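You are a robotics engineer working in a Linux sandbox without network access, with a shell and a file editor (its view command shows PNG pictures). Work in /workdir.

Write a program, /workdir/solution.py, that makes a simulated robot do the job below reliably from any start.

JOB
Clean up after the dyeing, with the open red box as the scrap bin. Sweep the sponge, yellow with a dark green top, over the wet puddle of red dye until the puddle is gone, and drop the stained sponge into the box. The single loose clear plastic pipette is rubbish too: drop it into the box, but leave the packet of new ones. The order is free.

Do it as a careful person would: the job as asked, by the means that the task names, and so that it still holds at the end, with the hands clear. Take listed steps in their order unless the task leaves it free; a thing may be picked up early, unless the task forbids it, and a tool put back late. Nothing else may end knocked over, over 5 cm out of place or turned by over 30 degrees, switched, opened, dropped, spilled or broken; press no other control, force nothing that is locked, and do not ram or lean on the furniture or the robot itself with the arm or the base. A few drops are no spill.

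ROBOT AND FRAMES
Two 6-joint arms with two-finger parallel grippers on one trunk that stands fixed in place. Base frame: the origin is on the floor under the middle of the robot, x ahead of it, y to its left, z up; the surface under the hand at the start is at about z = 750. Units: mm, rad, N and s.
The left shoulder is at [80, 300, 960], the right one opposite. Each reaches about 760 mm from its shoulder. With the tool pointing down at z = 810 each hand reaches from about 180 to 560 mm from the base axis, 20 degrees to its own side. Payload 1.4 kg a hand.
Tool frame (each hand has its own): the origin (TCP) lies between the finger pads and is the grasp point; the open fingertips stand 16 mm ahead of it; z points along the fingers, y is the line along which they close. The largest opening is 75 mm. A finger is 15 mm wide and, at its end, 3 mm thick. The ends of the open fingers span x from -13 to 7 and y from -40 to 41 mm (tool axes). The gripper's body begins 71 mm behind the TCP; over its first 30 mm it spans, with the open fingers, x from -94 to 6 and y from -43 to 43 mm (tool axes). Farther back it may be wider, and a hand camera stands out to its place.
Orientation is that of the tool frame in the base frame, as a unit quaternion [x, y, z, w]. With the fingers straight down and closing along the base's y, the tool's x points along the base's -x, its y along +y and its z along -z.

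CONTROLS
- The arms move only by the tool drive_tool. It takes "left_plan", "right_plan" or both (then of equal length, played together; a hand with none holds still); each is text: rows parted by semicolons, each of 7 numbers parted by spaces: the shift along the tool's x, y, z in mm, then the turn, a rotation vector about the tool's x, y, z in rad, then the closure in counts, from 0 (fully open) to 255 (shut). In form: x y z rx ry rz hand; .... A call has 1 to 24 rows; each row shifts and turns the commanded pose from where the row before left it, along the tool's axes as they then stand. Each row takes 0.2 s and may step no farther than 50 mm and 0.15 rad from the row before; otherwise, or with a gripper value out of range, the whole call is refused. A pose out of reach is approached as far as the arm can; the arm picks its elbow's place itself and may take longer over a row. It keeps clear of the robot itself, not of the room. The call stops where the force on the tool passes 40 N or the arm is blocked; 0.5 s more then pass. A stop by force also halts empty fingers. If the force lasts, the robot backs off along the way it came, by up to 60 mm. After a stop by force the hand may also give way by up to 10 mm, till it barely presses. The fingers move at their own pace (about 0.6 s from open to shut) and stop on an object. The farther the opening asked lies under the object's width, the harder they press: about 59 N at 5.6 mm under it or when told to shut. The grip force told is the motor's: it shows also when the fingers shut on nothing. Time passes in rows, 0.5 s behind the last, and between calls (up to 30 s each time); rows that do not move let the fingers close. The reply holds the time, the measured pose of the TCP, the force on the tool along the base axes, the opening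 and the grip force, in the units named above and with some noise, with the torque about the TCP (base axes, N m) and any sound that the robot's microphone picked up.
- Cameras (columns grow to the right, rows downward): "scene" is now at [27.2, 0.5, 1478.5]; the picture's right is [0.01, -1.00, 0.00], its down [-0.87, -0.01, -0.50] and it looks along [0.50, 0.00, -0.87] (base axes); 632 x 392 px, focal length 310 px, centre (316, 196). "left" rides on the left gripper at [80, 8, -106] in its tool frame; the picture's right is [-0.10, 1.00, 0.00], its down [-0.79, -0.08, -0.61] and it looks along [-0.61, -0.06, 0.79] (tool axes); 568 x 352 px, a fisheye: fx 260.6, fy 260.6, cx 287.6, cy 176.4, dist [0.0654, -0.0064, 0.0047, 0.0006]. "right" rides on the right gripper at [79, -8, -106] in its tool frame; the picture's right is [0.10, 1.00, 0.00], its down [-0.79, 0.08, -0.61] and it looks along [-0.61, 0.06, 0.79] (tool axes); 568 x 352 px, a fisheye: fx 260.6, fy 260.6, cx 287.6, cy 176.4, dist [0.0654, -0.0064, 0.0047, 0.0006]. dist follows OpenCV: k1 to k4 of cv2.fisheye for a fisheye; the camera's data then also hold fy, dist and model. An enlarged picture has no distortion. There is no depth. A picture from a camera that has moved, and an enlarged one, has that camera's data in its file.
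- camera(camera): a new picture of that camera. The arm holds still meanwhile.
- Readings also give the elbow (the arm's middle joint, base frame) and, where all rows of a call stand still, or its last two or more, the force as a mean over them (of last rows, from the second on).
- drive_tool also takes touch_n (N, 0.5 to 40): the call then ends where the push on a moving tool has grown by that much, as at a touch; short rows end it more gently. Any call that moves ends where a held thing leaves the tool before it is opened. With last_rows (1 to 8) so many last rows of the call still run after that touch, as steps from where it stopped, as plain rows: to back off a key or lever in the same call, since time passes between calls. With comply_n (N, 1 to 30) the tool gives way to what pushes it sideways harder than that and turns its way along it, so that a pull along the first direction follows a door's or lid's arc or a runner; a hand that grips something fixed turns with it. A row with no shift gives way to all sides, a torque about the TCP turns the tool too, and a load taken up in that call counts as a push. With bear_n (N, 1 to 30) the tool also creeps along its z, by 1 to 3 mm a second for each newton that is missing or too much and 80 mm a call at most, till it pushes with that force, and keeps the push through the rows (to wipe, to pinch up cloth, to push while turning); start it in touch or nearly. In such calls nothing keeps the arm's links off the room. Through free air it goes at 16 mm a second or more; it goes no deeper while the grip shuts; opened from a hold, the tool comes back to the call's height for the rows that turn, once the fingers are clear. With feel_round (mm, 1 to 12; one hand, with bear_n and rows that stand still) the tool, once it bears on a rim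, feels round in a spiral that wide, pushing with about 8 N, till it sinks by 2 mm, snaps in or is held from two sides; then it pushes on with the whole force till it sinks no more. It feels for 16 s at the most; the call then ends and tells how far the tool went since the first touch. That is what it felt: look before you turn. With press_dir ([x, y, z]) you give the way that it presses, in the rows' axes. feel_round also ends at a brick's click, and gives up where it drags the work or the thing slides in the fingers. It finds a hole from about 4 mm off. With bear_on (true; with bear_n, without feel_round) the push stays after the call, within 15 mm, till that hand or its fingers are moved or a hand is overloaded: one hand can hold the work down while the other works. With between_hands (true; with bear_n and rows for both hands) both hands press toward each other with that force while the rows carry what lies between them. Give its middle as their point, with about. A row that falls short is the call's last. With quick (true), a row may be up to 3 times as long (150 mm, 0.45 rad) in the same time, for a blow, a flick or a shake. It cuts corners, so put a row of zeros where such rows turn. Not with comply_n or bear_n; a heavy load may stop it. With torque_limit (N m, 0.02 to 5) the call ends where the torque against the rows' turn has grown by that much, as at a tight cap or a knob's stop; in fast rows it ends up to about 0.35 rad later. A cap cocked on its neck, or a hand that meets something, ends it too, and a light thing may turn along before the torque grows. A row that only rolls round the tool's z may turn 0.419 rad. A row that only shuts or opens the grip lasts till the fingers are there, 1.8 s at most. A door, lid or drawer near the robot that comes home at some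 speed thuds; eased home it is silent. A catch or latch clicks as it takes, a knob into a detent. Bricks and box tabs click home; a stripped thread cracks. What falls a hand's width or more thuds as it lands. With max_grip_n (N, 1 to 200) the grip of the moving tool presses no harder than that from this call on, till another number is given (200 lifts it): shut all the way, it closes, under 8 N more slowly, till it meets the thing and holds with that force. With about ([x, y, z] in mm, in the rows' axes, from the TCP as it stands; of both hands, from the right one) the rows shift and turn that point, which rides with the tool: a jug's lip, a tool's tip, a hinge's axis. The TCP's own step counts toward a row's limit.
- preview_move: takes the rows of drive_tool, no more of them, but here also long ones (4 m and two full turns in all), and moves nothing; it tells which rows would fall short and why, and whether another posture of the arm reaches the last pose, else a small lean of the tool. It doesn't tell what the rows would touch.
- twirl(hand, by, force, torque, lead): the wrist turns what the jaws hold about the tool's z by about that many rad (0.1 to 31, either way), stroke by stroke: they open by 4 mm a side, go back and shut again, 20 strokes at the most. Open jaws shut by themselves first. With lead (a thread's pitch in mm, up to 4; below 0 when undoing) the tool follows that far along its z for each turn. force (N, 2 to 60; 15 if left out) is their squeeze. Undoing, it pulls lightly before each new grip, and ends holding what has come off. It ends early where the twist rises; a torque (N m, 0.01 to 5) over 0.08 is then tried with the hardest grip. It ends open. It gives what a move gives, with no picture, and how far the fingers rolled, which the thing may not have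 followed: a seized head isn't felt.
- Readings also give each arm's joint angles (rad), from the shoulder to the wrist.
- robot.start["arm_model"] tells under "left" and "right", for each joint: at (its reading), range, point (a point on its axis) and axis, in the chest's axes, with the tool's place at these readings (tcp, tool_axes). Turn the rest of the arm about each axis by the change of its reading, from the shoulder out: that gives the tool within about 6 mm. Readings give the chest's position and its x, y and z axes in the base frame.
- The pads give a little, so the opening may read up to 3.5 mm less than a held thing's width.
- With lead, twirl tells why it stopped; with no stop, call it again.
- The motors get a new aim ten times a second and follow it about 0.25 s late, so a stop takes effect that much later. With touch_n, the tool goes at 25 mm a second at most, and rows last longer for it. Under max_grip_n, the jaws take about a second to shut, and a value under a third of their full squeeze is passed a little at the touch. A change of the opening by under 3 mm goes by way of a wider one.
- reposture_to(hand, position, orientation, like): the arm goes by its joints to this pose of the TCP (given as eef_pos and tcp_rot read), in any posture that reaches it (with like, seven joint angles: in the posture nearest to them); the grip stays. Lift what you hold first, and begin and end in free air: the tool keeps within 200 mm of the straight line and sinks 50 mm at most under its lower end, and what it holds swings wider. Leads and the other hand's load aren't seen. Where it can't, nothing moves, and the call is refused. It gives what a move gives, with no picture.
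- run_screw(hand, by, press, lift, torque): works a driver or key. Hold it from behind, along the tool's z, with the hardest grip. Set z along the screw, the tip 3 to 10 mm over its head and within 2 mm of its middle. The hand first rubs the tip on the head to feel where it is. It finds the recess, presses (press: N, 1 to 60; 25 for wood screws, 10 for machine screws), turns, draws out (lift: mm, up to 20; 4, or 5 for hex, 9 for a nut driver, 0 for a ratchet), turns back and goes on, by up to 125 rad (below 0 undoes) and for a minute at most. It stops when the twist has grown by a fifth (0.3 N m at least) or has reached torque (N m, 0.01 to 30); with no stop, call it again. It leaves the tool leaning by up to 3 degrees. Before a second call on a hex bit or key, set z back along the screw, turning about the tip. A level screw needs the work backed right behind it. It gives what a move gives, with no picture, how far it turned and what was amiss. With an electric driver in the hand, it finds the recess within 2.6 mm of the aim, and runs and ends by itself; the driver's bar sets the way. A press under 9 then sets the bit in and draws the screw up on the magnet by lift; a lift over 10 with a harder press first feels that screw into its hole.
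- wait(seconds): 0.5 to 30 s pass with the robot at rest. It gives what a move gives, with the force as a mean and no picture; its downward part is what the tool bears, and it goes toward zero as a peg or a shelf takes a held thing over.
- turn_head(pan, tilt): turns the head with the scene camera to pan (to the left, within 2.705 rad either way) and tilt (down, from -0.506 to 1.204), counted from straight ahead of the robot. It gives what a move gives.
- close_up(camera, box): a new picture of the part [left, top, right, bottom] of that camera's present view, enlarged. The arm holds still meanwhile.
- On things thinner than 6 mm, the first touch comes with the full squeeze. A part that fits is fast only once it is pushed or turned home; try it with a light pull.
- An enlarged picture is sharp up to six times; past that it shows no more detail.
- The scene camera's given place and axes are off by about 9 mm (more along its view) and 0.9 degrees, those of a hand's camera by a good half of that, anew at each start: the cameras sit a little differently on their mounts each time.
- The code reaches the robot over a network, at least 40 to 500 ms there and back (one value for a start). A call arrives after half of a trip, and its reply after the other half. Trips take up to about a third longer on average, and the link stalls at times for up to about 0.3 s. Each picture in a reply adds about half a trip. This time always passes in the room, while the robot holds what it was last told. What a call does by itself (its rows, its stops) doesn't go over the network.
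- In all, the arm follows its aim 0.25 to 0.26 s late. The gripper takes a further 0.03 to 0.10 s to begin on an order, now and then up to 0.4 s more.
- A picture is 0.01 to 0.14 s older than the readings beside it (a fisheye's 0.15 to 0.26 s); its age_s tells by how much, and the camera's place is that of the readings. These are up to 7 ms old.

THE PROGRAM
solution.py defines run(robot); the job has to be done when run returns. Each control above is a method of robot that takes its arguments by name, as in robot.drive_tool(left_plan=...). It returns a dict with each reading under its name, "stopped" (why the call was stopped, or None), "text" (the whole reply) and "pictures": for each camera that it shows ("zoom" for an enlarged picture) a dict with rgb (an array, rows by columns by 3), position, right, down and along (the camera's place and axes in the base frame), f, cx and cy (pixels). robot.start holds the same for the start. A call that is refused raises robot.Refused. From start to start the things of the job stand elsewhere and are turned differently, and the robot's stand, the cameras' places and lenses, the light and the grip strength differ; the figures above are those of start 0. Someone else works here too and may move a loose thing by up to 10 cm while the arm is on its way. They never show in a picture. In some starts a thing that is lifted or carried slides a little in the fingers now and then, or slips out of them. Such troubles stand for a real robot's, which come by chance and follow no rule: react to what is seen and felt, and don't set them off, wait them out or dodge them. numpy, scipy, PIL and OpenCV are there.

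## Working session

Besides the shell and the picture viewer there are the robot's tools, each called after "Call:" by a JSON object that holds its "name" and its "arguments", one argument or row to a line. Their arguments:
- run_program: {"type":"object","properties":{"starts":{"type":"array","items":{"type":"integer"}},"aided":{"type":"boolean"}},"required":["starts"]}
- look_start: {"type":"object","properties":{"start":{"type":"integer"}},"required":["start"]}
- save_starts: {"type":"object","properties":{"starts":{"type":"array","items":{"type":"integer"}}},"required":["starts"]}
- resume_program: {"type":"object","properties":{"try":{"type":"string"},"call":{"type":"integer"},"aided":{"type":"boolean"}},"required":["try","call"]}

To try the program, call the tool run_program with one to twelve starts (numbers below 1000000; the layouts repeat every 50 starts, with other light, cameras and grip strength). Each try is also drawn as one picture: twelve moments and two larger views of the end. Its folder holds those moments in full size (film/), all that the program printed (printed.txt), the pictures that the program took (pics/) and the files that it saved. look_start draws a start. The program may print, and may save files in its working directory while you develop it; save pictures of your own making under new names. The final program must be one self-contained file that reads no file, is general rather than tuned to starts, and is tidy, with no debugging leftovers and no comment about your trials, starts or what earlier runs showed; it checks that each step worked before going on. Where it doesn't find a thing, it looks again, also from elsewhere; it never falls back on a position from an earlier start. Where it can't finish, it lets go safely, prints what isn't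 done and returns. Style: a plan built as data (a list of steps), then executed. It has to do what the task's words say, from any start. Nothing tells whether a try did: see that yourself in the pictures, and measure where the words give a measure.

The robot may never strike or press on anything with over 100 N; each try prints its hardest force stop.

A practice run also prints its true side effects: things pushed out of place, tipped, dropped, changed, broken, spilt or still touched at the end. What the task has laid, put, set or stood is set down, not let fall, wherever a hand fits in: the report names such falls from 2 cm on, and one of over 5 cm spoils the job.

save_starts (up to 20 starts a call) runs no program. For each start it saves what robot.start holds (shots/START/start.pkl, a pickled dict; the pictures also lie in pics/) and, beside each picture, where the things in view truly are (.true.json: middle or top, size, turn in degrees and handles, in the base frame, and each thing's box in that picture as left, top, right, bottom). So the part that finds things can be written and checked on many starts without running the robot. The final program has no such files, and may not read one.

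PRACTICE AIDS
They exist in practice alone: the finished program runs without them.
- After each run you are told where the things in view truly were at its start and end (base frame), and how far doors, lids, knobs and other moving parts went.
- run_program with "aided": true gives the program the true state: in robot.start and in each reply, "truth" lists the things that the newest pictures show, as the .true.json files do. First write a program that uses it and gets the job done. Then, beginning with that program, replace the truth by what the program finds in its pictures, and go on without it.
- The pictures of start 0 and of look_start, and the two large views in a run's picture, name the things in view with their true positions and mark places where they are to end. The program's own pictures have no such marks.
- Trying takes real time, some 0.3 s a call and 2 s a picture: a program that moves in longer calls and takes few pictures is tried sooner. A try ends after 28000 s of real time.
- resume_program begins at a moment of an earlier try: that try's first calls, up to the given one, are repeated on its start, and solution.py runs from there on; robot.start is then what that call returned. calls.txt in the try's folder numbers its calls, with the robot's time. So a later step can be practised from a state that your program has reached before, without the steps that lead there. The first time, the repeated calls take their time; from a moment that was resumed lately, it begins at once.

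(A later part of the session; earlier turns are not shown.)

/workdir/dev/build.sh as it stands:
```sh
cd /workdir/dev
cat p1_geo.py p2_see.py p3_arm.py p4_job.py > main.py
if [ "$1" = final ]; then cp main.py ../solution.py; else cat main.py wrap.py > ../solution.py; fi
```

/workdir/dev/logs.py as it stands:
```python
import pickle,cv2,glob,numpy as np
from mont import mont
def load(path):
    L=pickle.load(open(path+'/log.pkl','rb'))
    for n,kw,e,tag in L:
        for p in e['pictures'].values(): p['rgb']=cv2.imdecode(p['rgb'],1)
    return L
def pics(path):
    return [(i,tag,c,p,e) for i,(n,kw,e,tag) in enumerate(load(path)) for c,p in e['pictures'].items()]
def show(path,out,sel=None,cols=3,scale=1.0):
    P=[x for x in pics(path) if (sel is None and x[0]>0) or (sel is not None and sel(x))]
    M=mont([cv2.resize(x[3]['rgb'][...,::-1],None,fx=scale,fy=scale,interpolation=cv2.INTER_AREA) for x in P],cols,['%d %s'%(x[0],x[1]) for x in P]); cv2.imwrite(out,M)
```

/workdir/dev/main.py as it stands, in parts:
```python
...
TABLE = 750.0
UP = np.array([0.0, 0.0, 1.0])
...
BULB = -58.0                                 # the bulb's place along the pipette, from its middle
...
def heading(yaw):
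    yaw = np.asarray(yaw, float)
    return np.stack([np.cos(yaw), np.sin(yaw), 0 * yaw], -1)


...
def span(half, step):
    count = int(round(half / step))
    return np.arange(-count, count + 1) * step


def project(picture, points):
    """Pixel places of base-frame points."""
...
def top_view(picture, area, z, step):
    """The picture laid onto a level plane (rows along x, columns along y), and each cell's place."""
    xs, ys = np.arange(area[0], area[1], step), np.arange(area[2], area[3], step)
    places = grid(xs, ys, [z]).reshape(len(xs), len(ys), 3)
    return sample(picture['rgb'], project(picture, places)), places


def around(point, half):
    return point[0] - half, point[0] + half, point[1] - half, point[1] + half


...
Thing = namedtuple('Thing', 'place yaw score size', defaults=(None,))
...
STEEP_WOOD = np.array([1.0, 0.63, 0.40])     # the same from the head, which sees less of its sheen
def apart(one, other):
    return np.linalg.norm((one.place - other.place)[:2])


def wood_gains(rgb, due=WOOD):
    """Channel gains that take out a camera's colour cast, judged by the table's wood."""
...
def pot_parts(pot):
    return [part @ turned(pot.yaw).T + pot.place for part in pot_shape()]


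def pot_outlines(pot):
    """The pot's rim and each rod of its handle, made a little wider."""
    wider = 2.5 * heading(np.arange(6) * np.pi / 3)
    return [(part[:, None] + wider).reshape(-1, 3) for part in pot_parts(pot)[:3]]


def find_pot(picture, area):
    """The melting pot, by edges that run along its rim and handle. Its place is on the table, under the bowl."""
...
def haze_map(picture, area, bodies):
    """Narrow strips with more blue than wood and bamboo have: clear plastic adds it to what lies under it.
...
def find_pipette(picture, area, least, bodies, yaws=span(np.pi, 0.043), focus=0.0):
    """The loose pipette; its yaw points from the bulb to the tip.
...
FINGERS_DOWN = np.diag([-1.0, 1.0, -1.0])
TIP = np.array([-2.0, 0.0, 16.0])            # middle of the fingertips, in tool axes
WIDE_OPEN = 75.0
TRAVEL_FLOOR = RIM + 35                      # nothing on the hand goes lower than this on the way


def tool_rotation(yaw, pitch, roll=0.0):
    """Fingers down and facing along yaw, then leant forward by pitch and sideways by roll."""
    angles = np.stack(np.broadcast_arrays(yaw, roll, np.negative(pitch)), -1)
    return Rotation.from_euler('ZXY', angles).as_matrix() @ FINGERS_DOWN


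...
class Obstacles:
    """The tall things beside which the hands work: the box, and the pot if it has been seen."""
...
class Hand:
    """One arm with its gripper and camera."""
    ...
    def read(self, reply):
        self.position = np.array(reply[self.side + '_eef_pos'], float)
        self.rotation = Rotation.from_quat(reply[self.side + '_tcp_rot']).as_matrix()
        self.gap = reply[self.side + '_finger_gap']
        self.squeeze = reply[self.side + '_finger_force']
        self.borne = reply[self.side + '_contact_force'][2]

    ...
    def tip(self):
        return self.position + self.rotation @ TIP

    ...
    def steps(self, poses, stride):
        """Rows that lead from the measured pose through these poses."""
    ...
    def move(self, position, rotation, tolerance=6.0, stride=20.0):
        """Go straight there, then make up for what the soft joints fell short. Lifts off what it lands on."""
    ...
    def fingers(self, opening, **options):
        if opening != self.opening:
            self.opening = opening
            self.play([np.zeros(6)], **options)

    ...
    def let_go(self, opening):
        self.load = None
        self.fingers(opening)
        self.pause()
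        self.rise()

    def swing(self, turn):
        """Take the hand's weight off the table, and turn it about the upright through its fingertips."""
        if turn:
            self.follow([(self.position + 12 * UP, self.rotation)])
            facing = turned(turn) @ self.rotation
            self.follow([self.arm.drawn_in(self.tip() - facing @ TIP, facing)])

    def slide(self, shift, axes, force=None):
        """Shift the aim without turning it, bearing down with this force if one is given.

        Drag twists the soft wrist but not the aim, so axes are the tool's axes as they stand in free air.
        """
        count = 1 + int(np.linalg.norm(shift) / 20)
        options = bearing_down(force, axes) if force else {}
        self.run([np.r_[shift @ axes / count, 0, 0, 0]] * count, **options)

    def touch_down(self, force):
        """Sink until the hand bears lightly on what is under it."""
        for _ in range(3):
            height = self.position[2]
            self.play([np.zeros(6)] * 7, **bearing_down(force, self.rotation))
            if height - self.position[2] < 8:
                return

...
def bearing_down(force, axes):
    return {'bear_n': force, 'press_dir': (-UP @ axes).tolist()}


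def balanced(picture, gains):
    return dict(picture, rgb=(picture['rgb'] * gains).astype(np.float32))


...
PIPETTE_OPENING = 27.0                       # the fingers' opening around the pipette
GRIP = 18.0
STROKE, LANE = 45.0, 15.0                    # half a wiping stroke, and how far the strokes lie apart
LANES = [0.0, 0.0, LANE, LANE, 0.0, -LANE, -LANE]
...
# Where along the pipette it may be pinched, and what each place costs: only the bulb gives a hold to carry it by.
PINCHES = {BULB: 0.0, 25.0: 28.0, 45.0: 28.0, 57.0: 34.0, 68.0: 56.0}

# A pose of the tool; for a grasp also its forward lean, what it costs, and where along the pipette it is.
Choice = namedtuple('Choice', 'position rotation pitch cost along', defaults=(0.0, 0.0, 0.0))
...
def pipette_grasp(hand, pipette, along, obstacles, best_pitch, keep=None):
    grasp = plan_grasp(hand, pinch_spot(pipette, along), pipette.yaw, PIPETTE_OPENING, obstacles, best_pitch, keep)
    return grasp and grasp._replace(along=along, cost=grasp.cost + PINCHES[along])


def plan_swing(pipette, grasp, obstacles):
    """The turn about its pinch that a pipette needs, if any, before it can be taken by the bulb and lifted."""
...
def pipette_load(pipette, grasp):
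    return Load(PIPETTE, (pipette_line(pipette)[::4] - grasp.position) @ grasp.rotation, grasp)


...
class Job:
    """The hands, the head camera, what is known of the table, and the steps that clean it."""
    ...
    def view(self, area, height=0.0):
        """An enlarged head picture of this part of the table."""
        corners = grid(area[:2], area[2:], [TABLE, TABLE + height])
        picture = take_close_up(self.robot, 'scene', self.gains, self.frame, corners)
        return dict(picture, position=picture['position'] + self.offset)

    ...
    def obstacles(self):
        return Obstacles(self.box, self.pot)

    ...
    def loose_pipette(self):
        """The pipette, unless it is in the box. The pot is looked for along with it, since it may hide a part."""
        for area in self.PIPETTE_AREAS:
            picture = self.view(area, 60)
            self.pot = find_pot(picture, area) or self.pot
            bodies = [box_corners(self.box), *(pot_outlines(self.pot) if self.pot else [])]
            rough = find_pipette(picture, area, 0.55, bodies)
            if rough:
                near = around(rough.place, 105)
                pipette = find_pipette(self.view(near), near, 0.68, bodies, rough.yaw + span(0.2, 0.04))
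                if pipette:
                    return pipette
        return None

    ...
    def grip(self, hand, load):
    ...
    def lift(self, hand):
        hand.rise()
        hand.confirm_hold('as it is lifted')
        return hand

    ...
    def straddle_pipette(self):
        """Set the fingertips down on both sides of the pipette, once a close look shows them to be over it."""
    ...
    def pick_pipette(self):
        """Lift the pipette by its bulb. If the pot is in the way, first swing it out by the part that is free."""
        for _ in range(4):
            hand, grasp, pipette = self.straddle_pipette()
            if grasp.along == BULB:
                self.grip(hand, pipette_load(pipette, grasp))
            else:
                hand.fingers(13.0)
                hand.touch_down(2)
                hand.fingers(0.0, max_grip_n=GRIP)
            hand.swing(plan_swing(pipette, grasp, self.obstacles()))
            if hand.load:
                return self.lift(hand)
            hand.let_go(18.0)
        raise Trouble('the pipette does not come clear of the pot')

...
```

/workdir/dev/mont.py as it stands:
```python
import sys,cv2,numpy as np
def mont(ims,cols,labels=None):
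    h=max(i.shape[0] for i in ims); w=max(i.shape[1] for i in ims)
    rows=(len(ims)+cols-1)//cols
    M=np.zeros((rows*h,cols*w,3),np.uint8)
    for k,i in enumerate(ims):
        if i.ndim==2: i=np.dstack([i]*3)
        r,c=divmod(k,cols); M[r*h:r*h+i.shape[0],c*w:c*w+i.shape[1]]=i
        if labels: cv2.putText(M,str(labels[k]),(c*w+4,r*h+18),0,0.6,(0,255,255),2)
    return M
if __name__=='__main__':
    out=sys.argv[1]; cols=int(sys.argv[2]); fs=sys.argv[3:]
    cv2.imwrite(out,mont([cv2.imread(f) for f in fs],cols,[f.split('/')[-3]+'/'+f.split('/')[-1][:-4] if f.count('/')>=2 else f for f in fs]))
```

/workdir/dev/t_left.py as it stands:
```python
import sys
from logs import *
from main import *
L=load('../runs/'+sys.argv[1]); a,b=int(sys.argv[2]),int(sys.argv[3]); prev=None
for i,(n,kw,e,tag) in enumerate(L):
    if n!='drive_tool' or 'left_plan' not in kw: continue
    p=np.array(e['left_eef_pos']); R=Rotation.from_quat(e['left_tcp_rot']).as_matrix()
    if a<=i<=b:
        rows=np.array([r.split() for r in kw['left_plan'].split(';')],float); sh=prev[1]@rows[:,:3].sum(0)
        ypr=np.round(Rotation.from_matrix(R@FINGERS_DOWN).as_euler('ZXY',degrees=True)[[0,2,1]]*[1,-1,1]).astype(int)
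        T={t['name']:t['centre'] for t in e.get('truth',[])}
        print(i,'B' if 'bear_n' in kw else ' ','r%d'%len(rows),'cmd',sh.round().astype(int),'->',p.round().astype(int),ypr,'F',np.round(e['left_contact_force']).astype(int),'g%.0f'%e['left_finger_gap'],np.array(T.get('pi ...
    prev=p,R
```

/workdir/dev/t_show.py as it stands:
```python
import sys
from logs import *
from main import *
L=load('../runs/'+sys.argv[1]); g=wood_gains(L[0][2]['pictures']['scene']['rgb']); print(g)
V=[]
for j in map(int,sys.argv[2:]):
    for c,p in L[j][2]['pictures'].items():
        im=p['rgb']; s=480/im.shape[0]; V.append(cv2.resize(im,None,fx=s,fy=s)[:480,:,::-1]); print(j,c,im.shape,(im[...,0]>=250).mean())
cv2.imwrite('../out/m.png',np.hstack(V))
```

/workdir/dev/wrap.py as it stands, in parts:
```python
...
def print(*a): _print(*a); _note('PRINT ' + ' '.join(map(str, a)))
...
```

```bash
cd /workdir/dev; head -48 ../runs/032_start172/trace.txt; python3 t_show.py 032_start172 71 72; python3 t_left.py 032_start172 28 70
```

```text
6 t7 camera_shift [-4.   3.5 -1. ]
9 t12 camera_shift [-3.3  0.7  2. ]
10 t12 find_box [732.1 -72.9 798.5] yaw 68 s 0.801 
10 t12 PRINT find the box: done
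11 t12 find_box [732.5 -72.5 798.5] yaw 68 s 0.793 
12 t12 find_pot [598.1 158.1 750. ] yaw 1 s 0.564 
12 t12 find_pipette [570.2 250.7 756.3] yaw 34 s 0.912 
13 t12 find_pipette [569.8 250.4 756.3] yaw 34 s 0.925 
13 t12 plan_drop None
13 t12 TAKER left [514. 213. 764.] ypr[34. 27.  0.] cost 48 along -58
17 t36 find_pipette [610.9 254.8 756.3] yaw 29 s 0.665 
20 t43 find_box [732.4 -72.6 798.5] yaw 68 s 0.794 
21 t43 find_pot [598.1 158.1 750. ] yaw 1 s 0.561 
21 t43 find_pipette [570.2 250.7 756.3] yaw 34 s 0.907 
22 t43 find_pipette [569.8 250.4 756.3] yaw 34 s 0.923 
22 t43 plan_drop None
22 t43 TAKER left [514. 213. 764.] ypr[34. 27.  0.] cost 48 along -58
26 t67 find_pipette [610.5 255.7 756.3] yaw 29 s 0.661 
30 t74 find_pipette None
30 t74 PRINT drop the pipette into the box: the pipette is not where it was
34 t84 find_box [772.9 -67.3 798.5] yaw 68 s 0.792 
35 t84 find_pot [638.3 163.6 750. ] yaw 1 s 0.530 
35 t84 find_pipette [625.  213.9 756.3] yaw 42 s 0.695 
36 t84 find_pipette [624.4 213.4 756.3] yaw 42 s 0.741 
36 t84 TAKER left [658. 250. 765.] ypr[ 42.  21. -18.] cost 132 along 57
40 t105 find_pipette [622.5 227.  756.3] yaw 36 s 0.491 
44 t113 find_pipette [615.2 225.9 756.3] yaw 36 s 0.639 
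49 t120 find_pipette [618.2 223.8 756.3] yaw 36 s 0.674 
53 t126 find_pipette [618.7 223.2 756.3] yaw 36 s 0.691 
58 t138 plan_swing -0.5
60 t141 SWUNG at [621. 261. 774.] gap 0.0
68 t154 find_box [767.4 -57.4 798.5] yaw 68 s 0.794 
69 t154 find_pot [633.8 172.7 750. ] yaw 2 s 0.550 
69 t154 find_pipette None
70 t154 find_pot None
70 t154 find_pipette None
71 t154 find_pot None
71 t154 find_pipette [621.4 223.  756.3] yaw 34 s 0.652 
72 t154 find_pipette None
76 t187 find_pot [630.6 171.6 750. ] yaw 1 s 0.516 
76 t187 find_pipette None
77 t187 find_pot None
77 t187 find_pipette None
78 t187 find_pot None
78 t187 find_pipette None
82 t220 find_pot [637.  173.6 750. ] yaw 2 s 0.553 
82 t220 find_pipette [620.4 220.6 756.3] yaw 35 s 0.606 
83 t220 find_pipette None
[1.         1.09463415 1.16931507]
71 zoom (392, 632, 3) 0.002183705760785327
72 zoom (392, 632, 3) 0.000734629294755877
28   r7 cmd [ 63  30 -64] -> [550 224 784] [30 27  1] F [-3  0  1] g27 [609 218 758] [758 -71] 
29   r1 cmd [ 2 -1  1] -> [551 223 784] [29 27  0] F [-9  1  0] g27 [609 218 758] [758 -71] 
31   r3 cmd [ 0  0 55] -> [549 225 829] [29 26  1] F [-4  0 -2] g27 [609 218 758] [758 -71] 
32   r4 cmd [ 2 -2 70] -> [552 225 899] [29 27  0] F [-2  1 -2] g27 [609 218 758] [758 -71] 
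33   r17 cmd [-300  201  -23] -> [272 450 931] [35  0  0] F [ 1 -1 -1] g27 [609 218 758] [758 -71] 
37   r17 cmd [ 350 -200  -87] -> [626 250 914] [ 42  21 -19] F [3 1 0] g27 [609 218 758] [758 -71] 
38   r1 cmd [0 0 0] -> [626 250 916] [ 42  22 -19] F [-8  0 -2] g75 [609 218 758] [758 -71] 
39   r4 cmd [  0  -3 -64] -> [626 247 856] [ 42  21 -18] F [0 0 2] g75 [609 218 758] [758 -71] 
41   r1 cmd [0 0 0] -> [625 247 852] [ 42  21 -18] F [-5  2  1] g27 [609 218 758] [758 -71] 
42   r6 cmd [ 33  23 -64] -> [660 261 783] [ 36  15 -27] F [-17  -2   1] g27 [609 218 758] [758 -71] 
43   r1 cmd [0 1 2] -> [660 262 787] [ 35  15 -27] F [-10  -1   1] g27 [609 218 758] [758 -71] 
45   r1 cmd [-7 -1  0] -> [650 262 776] [ 36  14 -24] F [-3 -1  0] g27 [609 218 758] [758 -71] 
46   r1 cmd [ 2 -1  8] -> [652 261 782] [ 36  14 -24] F [ 7  1 -2] g27 [609 218 758] [758 -71] 
47   r1 cmd [1 0 4] -> [650 261 783] [ 36  15 -23] F [ 0  1 -1] g27 [609 218 758] [758 -71] 
48   r1 cmd [3 0 4] -> [652 261 786] [ 36  15 -24] F [-2 -1 -1] g27 [609 218 758] [758 -71] 
50   r1 cmd [ 4 -3  1] -> [661 260 801] [ 35  17 -25] F [-11   0   0] g27 [609 218 758] [758 -71] 
51   r1 cmd [ -4  -1 -10] -> [657 258 791] [ 36  15 -24] F [-6  0  0] g27 [609 218 758] [758 -71] 
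52   r1 cmd [-1  0 -5] -> [656 258 784] [ 36  14 -24] F [6 1 0] g27 [609 218 758] [758 -71] 
54   r3 cmd [  0   0 -14] -> [656 258 776] [ 36  15 -24] F [8 0 3] g27 [609 218 758] [758 -71] 
55 B r7 cmd [0 0 0] -> [656 258 775] [ 36  15 -25] F [9 2 5] g27 [609 218 758] [758 -71] 
56   r1 cmd [0 0 0] -> [657 258 772] [ 36  15 -25] F [5 2 3] g13 [610 218 758] [758 -71] 
57 B r7 cmd [0 0 0] -> [657 258 771] [ 36  15 -25] F [4 0 5] g13 [610 218 758] [758 -71] 
58   r1 cmd [0 0 0] -> [662 257 772] [ 36  16 -25] F [-1  0  2] g0 [612 216 757] [758 -71] 
59   r1 cmd [ 0  0 12] -> [661 257 772] [ 35  16 -25] F [-4  0 -1] g0 [611 216 758] [758 -71] 
60   r4 cmd [-37   0   0] -> [621 261 774] [  7  16 -25] F [-4 -1  0] g0 [611 216 757] [758 -71] 
61   r1 cmd [0 0 0] -> [621 261 772] [  7  15 -25] F [-8 -1  0] g18 [611 216 757] [758 -71] 
63   r3 cmd [-6  0 55] -> [609 261 810] [  8  13 -25] F [-8 -1 -2] g18 [611 216 757] [758 -71] 
64   r5 cmd [-14   2  92] -> [598 265 915] [  6  17 -25] F [-8 -1 -1] g18 [611 216 757] [758 -71] 
65   r1 cmd [-3 -2 -9] -> [588 263 892] [  8  13 -25] F [12  1 -1] g18 [611 216 757] [758 -71] 
66   r1 cmd [-3  0 10] -> [588 263 905] [  8  14 -25] F [-5  0 -2] g18 [611 216 757] [758 -71] 
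67   r12 cmd [-283  206  -60] -> [273 451 936] [36  1 -1] F [4 1 1] g18 [611 216 757] [758 -71] 
```

View /workdir/out/m.png

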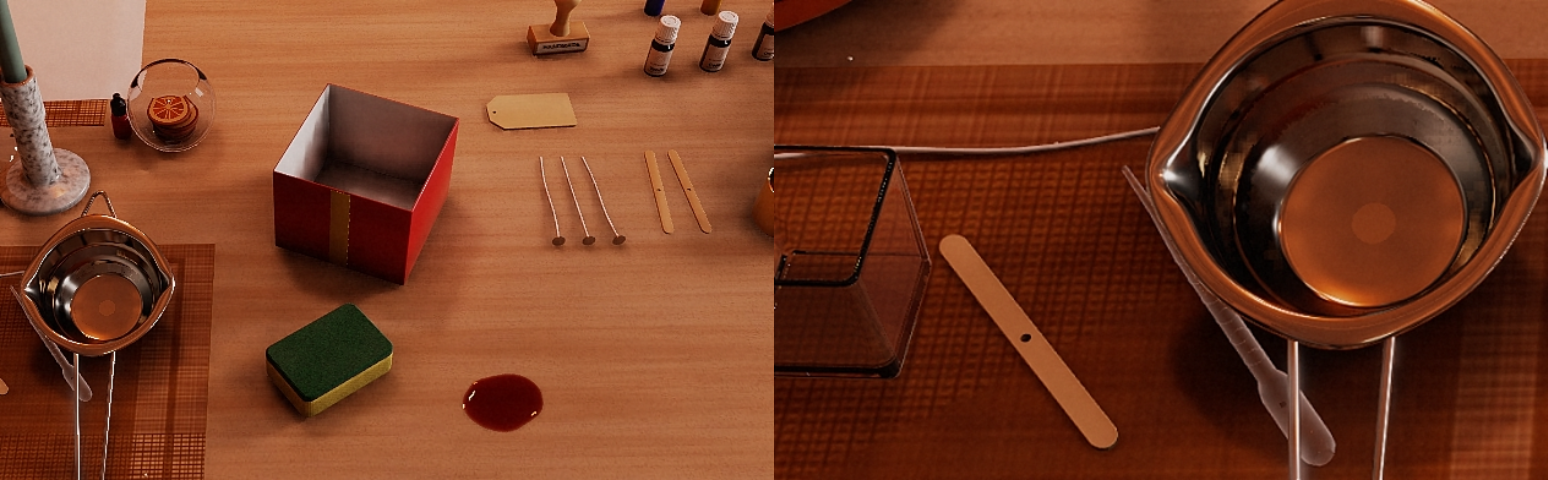

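```bash
cd /workdir/dev; cat > t_deep.py <<'E'
import sys
from logs import *
from main import *
L=load('../runs/032_start172')
g=np.ones(3)
tab,_=top_view(balanced(L[3][2]['pictures']['zoom'],g),Job.BIN_AREA,TABLE,3.0); g=wood_gains(tab,STEEP_WOOD); print(g)
for i in range(50,70):
    T={t['name']:t for t in L[i][2].get('truth',[])}
    if 'pipette' in T: print(i,T['pipette']['centre'],{k:v for k,v in T['pipette'].items() if k not in('centre','name','box')})
V=[]
for a,b in ((69,72),(82,83),(35,36)):
    P=balanced(L[a][2]['pictures']['zoom'],g); area=Job.PIPETTE_AREAS[0]
    pot=find_pot(P,area); print(pot)
    bodies=pot_outlines(pot)
    r=find_pipette(P,area,0.2,bodies); print('rough',r)
    Q=balanced(L[b][2]['pictures']['zoom'],g); near=around(r.place,105)
    print('close',find_pipette(Q,near,0.2,bodies), find_pipette(Q,near,0.2,[]), sep='\n')
    h,s=haze_map(Q,near,bodies); im=np.dstack([h.clip(0)*14]*3); im[s==0]=(90,0,0)
    V.append(cv2.resize(im.astype(np.uint8)[::-1,::-1],None,fx=2.4,fy=2.4))
cv2.imwrite('../out/m.png',np.hstack([v[:500,:500] for v in V]))
E
python3 t_deep.py
```

```text
[1.         1.01474181 1.02915062]
50 [609.0, 218.0, 758.0] {'size': [158.0, 12.0, 13.0], 'yaw': 41.0, 'tilt': 0, 'foot_top_z': [751.0, 765.0]}
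51 [609.0, 218.0, 758.0] {'size': [158.0, 12.0, 13.0], 'yaw': 41.0, 'tilt': 0, 'foot_top_z': [751.0, 765.0]}
52 [609.0, 218.0, 758.0] {'size': [158.0, 12.0, 13.0], 'yaw': 41.0, 'tilt': 0, 'foot_top_z': [751.0, 765.0]}
53 [609.0, 218.0, 758.0] {'size': [158.0, 12.0, 13.0], 'yaw': 41.0, 'tilt': 0, 'foot_top_z': [751.0, 765.0]}
54 [609.0, 218.0, 758.0] {'size': [158.0, 12.0, 13.0], 'yaw': 41.0, 'tilt': 0, 'foot_top_z': [751.0, 765.0]}
55 [609.0, 218.0, 758.0] {'size': [158.0, 12.0, 13.0], 'yaw': 41.0, 'tilt': 0, 'foot_top_z': [751.0, 765.0]}
56 [610.0, 218.0, 758.0] {'size': [158.0, 12.0, 13.0], 'yaw': 41.0, 'tilt': 0, 'foot_top_z': [751.0, 765.0]}
57 [610.0, 218.0, 758.0] {'size': [158.0, 12.0, 13.0], 'yaw': 41.0, 'tilt': 0, 'foot_top_z': [751.0, 765.0]}
58 [612.0, 216.0, 757.0] {'size': [158.0, 12.0, 13.0], 'yaw': 34.0, 'tilt': 45, 'foot_top_z': [747.0, 767.0]}
59 [611.0, 216.0, 758.0] {'size': [158.0, 12.0, 13.0], 'yaw': 33.0, 'tilt': 45, 'foot_top_z': [747.0, 769.0]}
60 [611.0, 216.0, 757.0] {'size': [158.0, 12.0, 13.0], 'yaw': 32.0, 'tilt': 45, 'foot_top_z': [747.0, 767.0]}
61 [611.0, 216.0, 757.0] {'size': [158.0, 12.0, 13.0], 'yaw': 32.0, 'tilt': 45, 'foot_top_z': [747.0, 767.0]}
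62 [611.0, 216.0, 757.0] {'size': [158.0, 12.0, 13.0], 'yaw': 32.0, 'tilt': 45, 'foot_top_z': [747.0, 767.0]}
63 [611.0, 216.0, 757.0] {'size': [158.0, 12.0, 13.0], 'yaw': 32.0, 'tilt': 45, 'foot_top_z': [747.0, 767.0]}
64 [611.0, 216.0, 757.0] {'size': [158.0, 12.0, 13.0], 'yaw': 32.0, 'tilt': 45, 'foot_top_z': [747.0, 767.0]}
65 [611.0, 216.0, 757.0] {'size': [158.0, 12.0, 13.0], 'yaw': 32.0, 'tilt': 45, 'foot_top_z': [747.0, 767.0]}
66 [611.0, 216.0, 757.0] {'size': [158.0, 12.0, 13.0], 'yaw': 32.0, 'tilt': 45, 'foot_top_z': [747.0, 767.0]}
67 [611.0, 216.0, 757.0] {'size': [158.0, 12.0, 13.0], 'yaw': 32.0, 'tilt': 45, 'foot_top_z': [747.0, 767.0]}
68 [611.0, 216.0, 757.0] {'size': [158.0, 12.0, 13.0], 'yaw': 32.0, 'tilt': 45, 'foot_top_z': [747.0, 767.0]}
69 [611.0, 216.0, 757.0] {'size': [158.0, 12.0, 13.0], 'yaw': 32.0, 'tilt': 45, 'foot_top_z': [747.0, 767.0]}
Thing(place=array([598.75, 157.5 , 750.  ]), yaw=np.float64(0.029997846518652536), score=0.549965382614386, size=None)
rough Thing(place=array([654.9844643 , 259.52341769, 756.3       ]), yaw=np.float64(-1.4249999999999998), score=np.float32(0.41760683), size=None)
close
Thing(place=array([654.06098059, 263.49257919, 756.3       ]), yaw=np.float64(-1.44), score=np.float32(0.3950148), size=None)
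Thing(place=array([654.81440925, 258.50130928, 756.3       ]), yaw=np.float64(-1.407), score=np.float32(0.39240104), size=None)
Thing(place=array([602.1875 , 158.59375, 750.     ]), yaw=np.float64(0.03545200043113482), score=0.5524051925917968, size=None)
rough Thing(place=array([521.29236601, 387.02645354, 756.3       ]), yaw=np.float64(0.38199999999999995), score=np.float32(0.3741328), size=None)
close
Thing(place=array([563.59464121, 356.79300355, 756.3       ]), yaw=np.float64(-2.487), score=np.float32(0.27929392), size=None)
Thing(place=array([563.59464121, 356.79300355, 756.3       ]), yaw=np.float64(-2.487), score=np.float32(0.27929392), size=None)
Thing(place=array([597.8125, 158.4375, 750.    ]), yaw=np.float64(0.027270769562411395), score=0.5315561048122275, size=None)
rough Thing(place=array([584.19233969, 208.80958933, 756.3       ]), yaw=np.float64(0.741), score=np.float32(0.68822867), size=None)
close
Thing(place=array([583.80081045, 208.05017847, 756.3       ]), yaw=np.float64(0.741), score=np.float32(0.7337085), size=None)
Thing(place=array([584.98347931, 209.1322317 , 756.3       ]), yaw=np.float64(0.736), score=np.float32(0.6198422), size=None)
```

View /workdir/out/m.png

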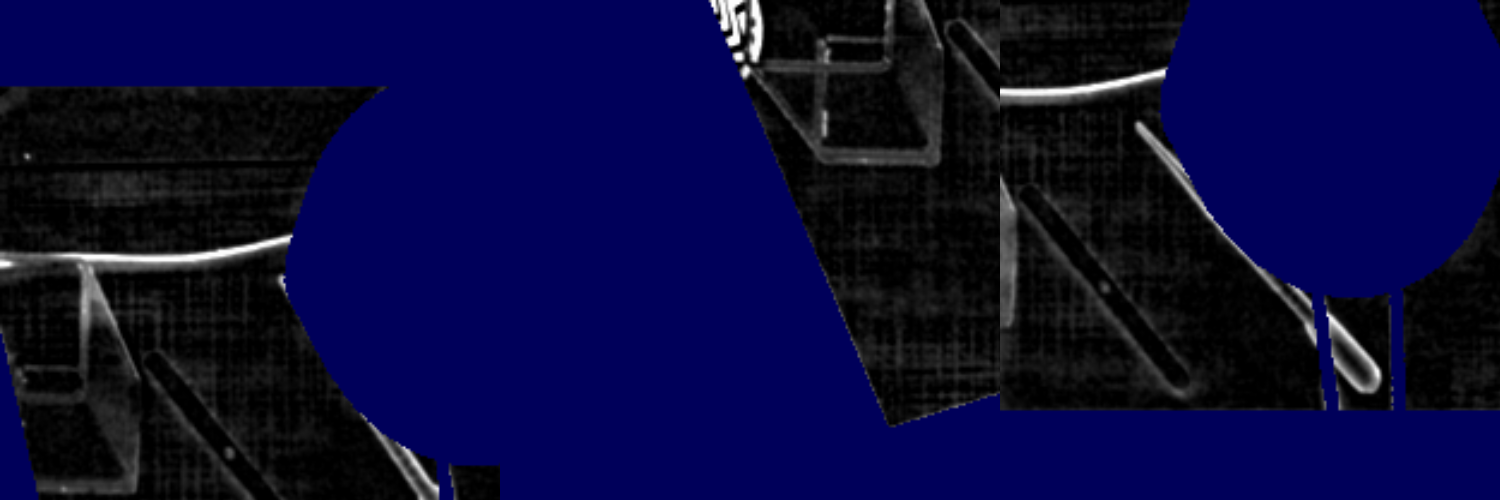

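```bash
cd /workdir/dev; cat > t_swing.py <<'E'
import sys,glob,pickle,numpy as np
from main import *
for run in sorted(glob.glob('../runs/0[23]*')):
    try: tr=open(run+'/trace.txt').read().splitlines()
    except: continue
    if not any('SWUNG' in l for l in tr): continue
    L=pickle.load(open(run+'/log.pkl','rb'))
    def tru(i):
        for j in range(i,0,-1):
            T={t['name']:t for t in L[j][2].get('truth',[])}
            if 'pipette' in T: return '%s y%d'%(np.array(T['pipette']['centre'][:2]).astype(int),T['pipette'].get('yaw',0))
    for k,l in enumerate(tr):
        if 'SWUNG' in l:
            i=int(l.split()[0]); tk=[x for x in tr[:k] if 'TAKER' in x][-1]; sw=[x for x in tr[:k] if 'plan_swing' in x][-1]; j=int(sw.split()[0])
            R=Rotation.from_quat(L[j][2]['left_tcp_rot']).as_matrix()
            print(run[8:],tk.split('ypr')[1],'| roll %.0f'%Rotation.from_matrix(R@FINGERS_DOWN).as_euler('ZXY',degrees=True)[1],'swing %.1f'%float(sw.split()[-1]),l.split(']')[1],tru(j-3),tru(j),tru(i))
E
python3 t_swing.py; python3 - <<'E'
import sys; sys.path.insert(0,'/workdir/dev')
import os; os.chdir('/workdir/dev')
from logs import *
from main import *
L=load('../runs/032_start172'); V=[]
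for a,b in ((69,72),(35,36)):
    P=balanced(L[a][2]['pictures']['zoom'],np.ones(3)); pot=find_pot(P,Job.PIPETTE_AREAS[0]); Q=L[b][2]['pictures']['zoom']; im=cv2.resize(Q['rgb'][...,::-1],None,fx=1.5,fy=1.5)
    for part in pot_parts(pot)[:3]:
        for u in project(Q,part): cv2.circle(im,tuple((u*1.5).astype(int)),2,(0,255,0),-1)
    V.append(im[:,300:])
cv2.imwrite('../out/m.png',np.hstack(V))
E
```

```text
020_start100 [38.  6.  0.] cost 44 along 57 | roll -3 swing -0.3  gap 3.4 [495 233] y37 [503 223] y38 [489 247] y21
020_start119 [ 36.  12. -12.] cost 73 along 57 | roll -13 swing -0.3  gap 4.4 [548 133] y36 [549 134] y38 [539 147] y20
024_start114 [40. 18. -6.] cost 58 along 57 | roll -7 swing -0.4  gap 3.4 [559 239] y39 [561 238] y38 [550 258] y16
024_start133 [36.  6. -3.] cost 46 along 57 | roll -4 swing -0.3  gap 3.6 [499 183] y35 [503 175] y36 [493 196] y20
027_start123 [ 41.  12. -12.] cost 63 along 45 | roll -14 swing -0.4  gap 4.0 [559 189] y39 [563 186] y38 [550 207] y16
028_start152 [33.  3. -6.] cost 49 along 45 | roll -7 swing -0.5  gap 5.5 [510 136] y33 [512 134] y33 [504 153] y6
028_start163 [ 36.  24. -12.] cost 93 along 57 | roll -16 swing -0.4  gap 2.7 [611 238] y35 [616 237] y34 [594 259] y11
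028_start165 [35.  9. -3.] cost 50 along 57 | roll -4 swing -0.4  gap 3.3 [507 185] y34 [510 181] y34 [500 205] y12
028_start166 [34. 12. -9.] cost 65 along 57 | roll -10 swing -0.4  gap 4.9 [559 186] y34 [563 183] y36 [553 197] y13
029_start170 [ 35.   9. -12.] cost 77 along 57 | roll -12 swing -0.5  gap 3.6 [560 228] y35 [562 227] y35 [535 252] y7
030_start154 [38.  6. -3.] cost 46 along 57 | roll -4 swing -0.3  gap 3.4 [495 183] y36 [497 181] y36 [489 199] y20
030_start164 [35. 12. -9.] cost 60 along 45 | roll -10 swing -0.5  gap 4.6 [561 239] y35 [565 235] y34 [556 254] y6
030_start173 [40. 15. -9.] cost 66 along 57 | roll -11 swing -0.4  gap 2.8 [559 189] y39 [566 182] y39 [551 203] y16
032_start167 [35.  6.  0.] cost 43 along 57 | roll 0 swing -0.3  gap 4.2 [500 233] y35 [498 235] y36 [488 251] y20
032_start172 [ 42.  21. -18.] cost 132 along 57 | roll -25 swing -0.5  gap 0.0 [609 218] y41 [612 216] y34 [611 216] y32
032_start184 [ 35.  18. -15.] cost 101 along 57 | roll -20 swing -0.3  gap 2.8 [596 183] y35 [601 178] y34 [589 196] y17
```

View /workdir/out/m.png

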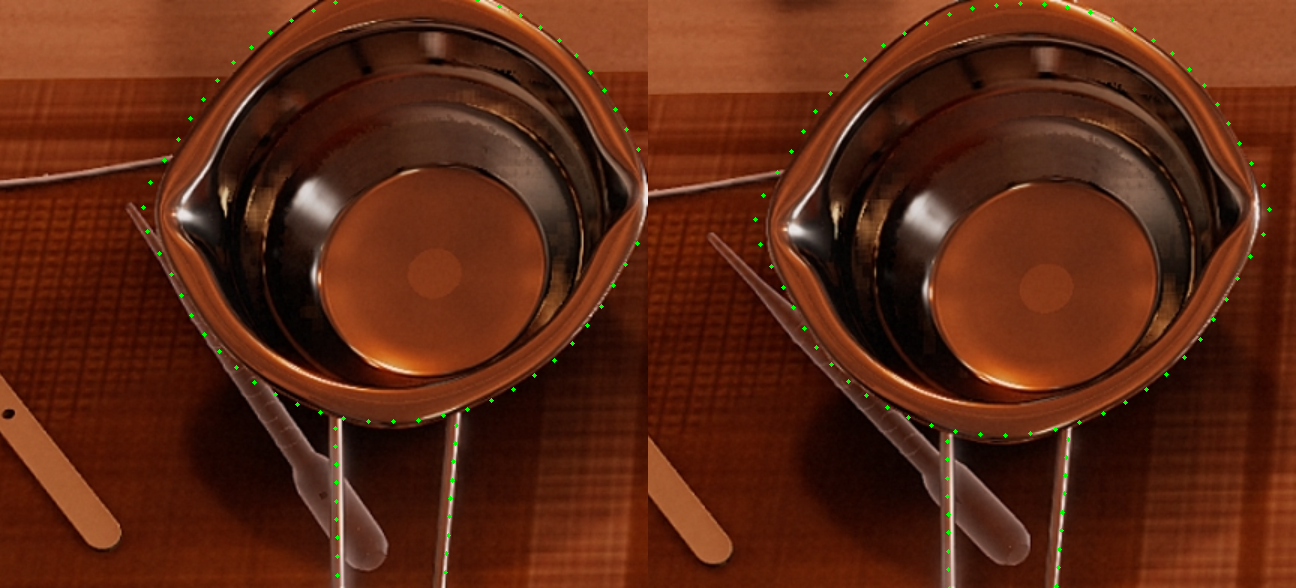

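```bash
cd /workdir/dev; cat > t_deep2.py <<'E'
import sys,glob
from logs import *
from main import *
import main
def outl(pot,w):
    P=pot_parts(pot); wider=2.5*heading(np.arange(6)*np.pi/3); c=P[0].mean(0)
    return [c+(P[0]-c)*(1+w/61)]+[(p[:,None]+wider).reshape(-1,3) for p in P[1:3]]
runs=sys.argv[1:]
for run in runs:
    L=load('../runs/'+run); tr=open('../runs/'+run+'/trace.txt').read().splitlines()
    tab,_=top_view(balanced(L[3][2]['pictures']['zoom'],np.ones(3)),Job.BIN_AREA,TABLE,3.0); g=wood_gains(tab,STEEP_WOOD)
    idx=[int(l.split()[0]) for l in tr if 'find_pot [' in l]; last=None
    for a in idx[:8]:
        T={t['name']:t for j in range(a+1) for t in L[j][2].get('truth',[])}
        t=T.get('pipette',{}); P=balanced(L[a][2]['pictures']['zoom'],g); area=Job.PIPETTE_AREAS[0]
        pot=find_pot(P,area)
        if not pot: continue
        out=[]
        for w in (2.5,0,-1.5,-3):
            r=find_pipette(P,area,0.1,outl(pot,w)); out.append('%.2f@%d,%d,%d'%(r.score,*r.place[:2],np.degrees(r.yaw)))
        print(run,a,t.get('centre'),t.get('yaw'),*out,flush=True)
E
python3 t_deep2.py 032_start172 032_start184 > /tmp/a.txt & python3 t_deep2.py 028_start163 030_start173 027_start123 032_start160 > /tmp/b.txt; wait; cat /tmp/a.txt /tmp/b.txt
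```

```text
032_start172 12 [594.0, 262.0, 758.0] 33.0 0.91@570,250,33 0.91@570,250,33 0.91@570,250,33 0.91@570,250,33
032_start172 21 [594.0, 262.0, 758.0] 33.0 0.91@570,250,33 0.91@570,250,33 0.91@570,250,33 0.91@570,250,33
032_start172 35 [609.0, 218.0, 758.0] 41.0 0.69@584,208,42 0.74@583,208,42 0.72@584,208,42 0.70@584,208,42
032_start172 69 [611.0, 216.0, 757.0] 32.0 0.42@654,259,-81 0.65@581,204,34 0.68@581,204,34 0.66@581,204,34
032_start172 76 [611.0, 216.0, 757.0] 32.0 0.39@517,385,21 0.63@577,204,34 0.63@578,204,34 0.62@578,204,34
032_start172 82 [611.0, 216.0, 757.0] 32.0 0.37@521,387,21 0.67@585,205,34 0.67@584,205,34 0.65@585,205,34
032_start172 90 [611.0, 216.0, 757.0] 32.0 0.41@433,323,91 0.65@581,204,34 0.68@581,204,34 0.66@581,204,34
032_start172 97 [611.0, 216.0, 757.0] 32.0 0.40@650,272,-83 0.39@516,385,21 0.64@578,204,34 0.62@578,204,34
032_start184 12 [594.0, 212.0, 758.0] 33.0 0.91@596,206,32 0.91@596,206,32 0.91@596,206,32 0.91@596,206,32
032_start184 25 [596.0, 183.0, 758.0] 35.0 0.81@599,178,35 0.81@599,178,35 0.81@599,178,35 0.81@599,178,35
032_start184 53 [588.0, 199.0, 757.0] 17.0 0.91@590,191,15 0.91@590,191,15 0.91@590,191,15 0.91@590,191,15
032_start184 86 [557.0, -19.0, 756.0] -9.0 0.40@707,391,33 0.40@707,391,33 0.40@707,391,33 0.40@707,391,33
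032_start184 120 [728.0, -126.0, 804.0] 16.0 0.40@707,391,33 0.40@707,391,33 0.40@707,391,33 0.40@707,391,33Traceback (most recent call last):
  File "/workdir/dev/t_deep2.py", line 11, in <module>
    tab,_=top_view(balanced(L[3][2]['pictures']['zoom'],np.ones(3)),Job.BIN_AREA,TABLE,3.0); g=wood_gains(tab,STEEP_WOOD)
                            ~~~~~~~~~~~~~~~~~~~^^^^^^^^
KeyError: 'zoom'
```

```bash
cd /workdir/dev; python3 - <<'E'
import glob,re
for run in sorted(glob.glob('../runs/0[23]*')):
    try: tr=open(run+'/trace.txt').read().splitlines()
    except: continue
    for k,l in enumerate(tr[:-2]):
        if 'find_pot' in l and 'find_pipette [' in tr[k+1]:
            s=float(tr[k+1].split(' s ')[1]); n=tr[k+2]
            if s<0.72 or 'None' in n or float(n.split(' s ')[1])<0.75: print(run[8:],tr[k+1],'|',n)
E
python3 - <<'E'
import pickle
L=pickle.load(open('/workdir/runs/032_start172/log.pkl','rb'))
for t in L[0][2]['truth']:
    if 450<t['centre'][0]<760 and t['centre'][1]>50: print(t['name'],t['centre'],t.get('size'),t.get('yaw'))
E
```

```text
025_start127 40 t75 find_pipette [ 742.2 -147.1  756.3] yaw 83 s 0.618  | 41 t75 find_pipette None
026_start127 43 t77 find_pipette [ 747.6 -148.9  756.3] yaw 83 s 0.605  | 44 t77 find_pipette None
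027_start127 44 t73 find_pipette [ 743.  -143.4  756.3] yaw -92 s 0.616  | 45 t73 find_pipette None
028_start152 26 t46 find_pipette [505.  139.6 756.3] yaw 33 s 0.719  | 27 t46 find_pipette [505.  139.6 756.3] yaw 33 s 0.786 
028_start161 46 t69 find_pipette [810.3 -88.5 756.3] yaw 102 s 0.615  | 47 t69 find_pipette None
028_start163 33 t73 find_pipette [620.1 238.  756.3] yaw 36 s 0.697  | 34 t73 find_pipette [619.4 237.9 756.3] yaw 36 s 0.759 
028_start166 24 t40 find_pipette [551.1 186.6 756.3] yaw 34 s 0.724  | 25 t40 find_pipette [550.3 186.4 756.3] yaw 34 s 0.746 
029_start181 78 t155 find_pipette [ 765.  -213.2  756.3] yaw 165 s 0.623  | 79 t155 find_pipette None
029_start182 56 t86 find_pipette [ 784.4 -180.5  756.3] yaw -16 s 0.631  | 57 t86 find_pipette None
029_start185 44 t75 find_pipette [ 796.8 -220.5  756.3] yaw 164 s 0.626  | 45 t75 find_pipette None
030_start173 25 t44 find_pipette [565.  180.2 756.3] yaw 40 s 0.708  | 26 t44 find_pipette [563.2 178.8 756.3] yaw 40 s 0.744 
032_start172 35 t84 find_pipette [625.  213.9 756.3] yaw 42 s 0.695  | 36 t84 find_pipette [624.4 213.4 756.3] yaw 42 s 0.741 
032_start172 71 t154 find_pipette [621.4 223.  756.3] yaw 34 s 0.652  | 72 t154 find_pipette None
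032_start172 82 t220 find_pipette [620.4 220.6 756.3] yaw 35 s 0.606  | 83 t220 find_pipette None
032_start172 90 t255 find_pipette [616.2 220.1 756.3] yaw 35 s 0.628  | 91 t255 find_pipette None
032_start172 112 t344 find_pipette [621.4 223.  756.3] yaw 35 s 0.662  | 113 t344 find_pipette None
pipette [594.0, 262.0, 758.0] [158.0, 12.0, 13.0] 33.0
spice mould [525.0, 425.0, 760.0] [98.0, 113.0, 18.0] -90.0
place mat [577.0, 299.0, 751.0] [450.0, 300.0, 1.0] -90.0
wooden wick holder [598.0, 285.0, 752.0] [116.0, 10.0, 2.0] 38.0
square glass [610.0, 351.0, 780.0] [59.0, 59.0, 58.0] -93.0
melting pot [588.0, 168.0, 773.0] [134.0, 277.0, 59.0] -89.0
paper cup [642.0, 439.0, 796.0] [67.0, 67.0, 89.0] 108.0
long candle wick [682.0, 334.0, 757.0] [165.0, 12.0, 12.0] -85.0
```

```bash
cd /workdir/dev; cp p2_see.py p2_see.bak33; cp p3_arm.py p3_arm.bak33; cp p4_job.py p4_job.bak33; python3 - <<'E'
import re
def sub(f,a,b):
    s=open(f).read(); assert s.count(a)==1,(f,a); open(f,'w').write(s.replace(a,b))
sub('p2_see.py','''    """The pot's rim and each rod of its handle, made a little wider."""
    wider = 2.5 * heading(np.arange(6) * np.pi / 3)
    return [(part[:, None] + wider).reshape(-1, 3) for part in pot_parts(pot)[:3]]
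''','''    """The pot's rim, taken closely, and each rod of its handle, made a little wider."""
    rim, *rods, _ = pot_parts(pot)
    wider = 2.5 * heading(np.arange(6) * np.pi / 3)
    return [rim + 0.02 * (rim.mean(0) - rim), *((rod[:, None] + wider).reshape(-1, 3) for rod in rods)]
''')
sub('p4_job.py','''            rough = find_pipette(picture, area, 0.55, bodies)
            if rough:
                near = around(rough.place, 105)
                pipette = find_pipette(self.view(near), near, 0.68, bodies, rough.yaw + span(0.2, 0.04))
''','''            rough = find_pipette(picture, area, 0.5, bodies)
            if rough:
                near, least = around(rough.place, 105), 0.53 if self.pot and apart(rough, self.pot) < 70 else 0.68
                pipette = find_pipette(self.view(near), near, least, bodies, rough.yaw + span(0.2, 0.04))
''')
sub('p4_job.py','''        """Lift the pipette by its bulb. If the pot is in the way, first swing it out by the part that is free."""
        for _ in range(4):
            hand, grasp, pipette = self.straddle_pipette()
            if grasp.along == BULB:
                self.grip(hand, pipette_load(pipette, grasp))
            else:
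                hand.fingers(13.0)
                hand.touch_down(2)
                hand.fingers(0.0, max_grip_n=GRIP)
            hand.swing(plan_swing(pipette, grasp, self.obstacles()))
            if hand.load:
                return self.lift(hand)
            hand.let_go(18.0)
''','''        """Lift the pipette by its bulb. If the pot is in the way, first work it out by the part that is free."""
        for _ in range(5):
            hand, grasp, pipette = self.straddle_pipette()
            turn = plan_swing(pipette, grasp, self.obstacles())
            if grasp.along == BULB:
                self.grip(hand, pipette_load(pipette, grasp))
                hand.swing(turn)
                return self.lift(hand)
            if abs(grasp.rotation[2, 1]) > STEEPEST_PINCH:
                hand.rake(grasp.rotation)
            else:
                hand.fingers(13.0)
                hand.touch_down(2)
                hand.fingers(0.0, max_grip_n=GRIP)
                hand.swing(turn)
            hand.let_go(18.0)
''')
sub('p4_job.py','''68.0: 56.0}
''','''68.0: 56.0}
STEEPEST_PINCH = 0.34                        # leaning farther to the side, the upper finger passes over the stem
''')
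sub('p3_arm.py','''    def slide(self, shift, axes, force=None):
''','''    def rake(self, rotation):
        """With the hand leaning to one side, draw what lies between its open fingers out to that side.

        The fingers shut above it and come down behind it; the hand rights itself as they go.
        """
        outward = -np.sign(rotation[2, 1]) * rotation[:, 1] * [1, 1, 0]
        above = self.position + 14 * UP
        self.move(above, rotation, tolerance=4)
        self.fingers(0.0, max_grip_n=GRIP)
        self.move(above - 10 * outward, rotation, tolerance=2.5)
        self.touch_down(2)
        righted = Rotation.from_rotvec(0.28 * np.cross(outward, UP)).as_matrix() @ self.rotation
        end = self.tip() + 38 * outward - righted @ TIP
        self.run(self.steps([(end, righted)], stride=6), **bearing_down(2, rotation))

    def slide(self, shift, axes, force=None):
''')
sub('p4_job.py','''GRIP = 18.0
''','')
sub('p3_arm.py','''WIDE_OPEN = 75.0
''','''WIDE_OPEN = 75.0
GRIP = 18.0                                  # the squeeze on all that is held
''')
E
sh build.sh; echo 172 > resume.txt; python3 - <<'E'
import sys,os; sys.path.insert(0,'/workdir/dev'); os.chdir('/workdir/dev')
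from logs import *
from main import *
R=tool_rotation(0.6,0.25,-0.44); out=-np.sign(R[2,1])*R[:,1]*[1,1,0]; print(out,-R[:,2]); r=Rotation.from_rotvec(0.28*np.cross(out,UP)).as_matrix()@R; print(-r[:,2], R[2,1], r[2,1])
L=load('../runs/032_start172'); print(L[0][2].keys())
class Rb: start=L[0][2]
h=Hand(Rb,'left')
box=Thing(np.array([767,-57,798.5]),1.19,1); pot=Thing(np.array([633.8,172.7,750]),0.03,1); ob=Obstacles(box,pot)
for p in (Thing(np.array([616,219,756.3]),np.radians(34),1),Thing(np.array([619,223.,756.3]),np.radians(42),1)):
    for a in PINCHES:
        g=pipette_grasp(h,p,a,ob,0.1); print(a,g and (g.position.round(),round(g.cost),round(g.pitch,2),g.rotation[2,1].round(2)))
E
sed -n 28,36p ../runs/032_start172/calls.txt | cut -c1-150;  sed -n 64,70p ../runs/032_start172/calls.txt | cut -c1-150
```

```text
[-0.51086122  0.74672377 -0.        ] [-0.43721814  0.20091961  0.87662513]
[-0.3057241   0.0087153   0.95208026] -0.42593946506599945 -0.1855873221881142
dict_keys(['stopped', 'text', 'time', 'left_eef_pos', 'left_tcp_rot', 'left_contact_force', 'left_ft_torque', 'left_finger_gap', 'left_finger_force', 'left_joint angles', 'left_elbow', 'right_eef_pos', 'right_tcp_rot', 'right_contact_force', 'right_ft_torque', 'right_finger_gap', 'right_finger_force', 'right_joint angles', 'right_elbow', 'chest position', 'chest axes', 'head pan, tilt', 'truth', 'arm_model', 'pictures'])
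-58.0 None
25.0 None
45.0 None
57.0 (array([654., 252., 764.]), 166, np.float64(0.31), np.float64(-0.41))
68.0 (array([663., 258., 764.]), 161, np.float64(0.31), np.float64(-0.41))
-58.0 None
25.0 None
45.0 (array([644., 255., 765.]), 157, np.float64(0.16), np.float64(-0.45))
57.0 (array([653., 261., 765.]), 124, np.float64(0.26), np.float64(-0.36))
68.0 (array([661., 267., 765.]), 134, np.float64(0.37), np.float64(-0.31))
28 72.9 s drive_tool
29 74.1 s drive_tool
30 74.6 s camera
31 77.5 s drive_tool
32 79.3 s drive_tool
33 83.7 s drive_tool
34 84.2 s close_up
35 85.5 s close_up
36 94.8 s close_up
64 148.4 s drive_tool
65 149.6 s drive_tool
66 150.8 s drive_tool
67 154.3 s drive_tool
68 154.8 s close_up
69 156.1 s close_up
70 166.0 s close_up
```

Call:
{"name": "save_starts", "arguments": {
  "starts": [172]
}}

```text
shots/172: start.pkl, pics/000_scene.true.json, pics/000_right.true.json, pics/000_left.true.json
```

```bash
cd /workdir/dev; touch short; ls short
```

```text
short
```

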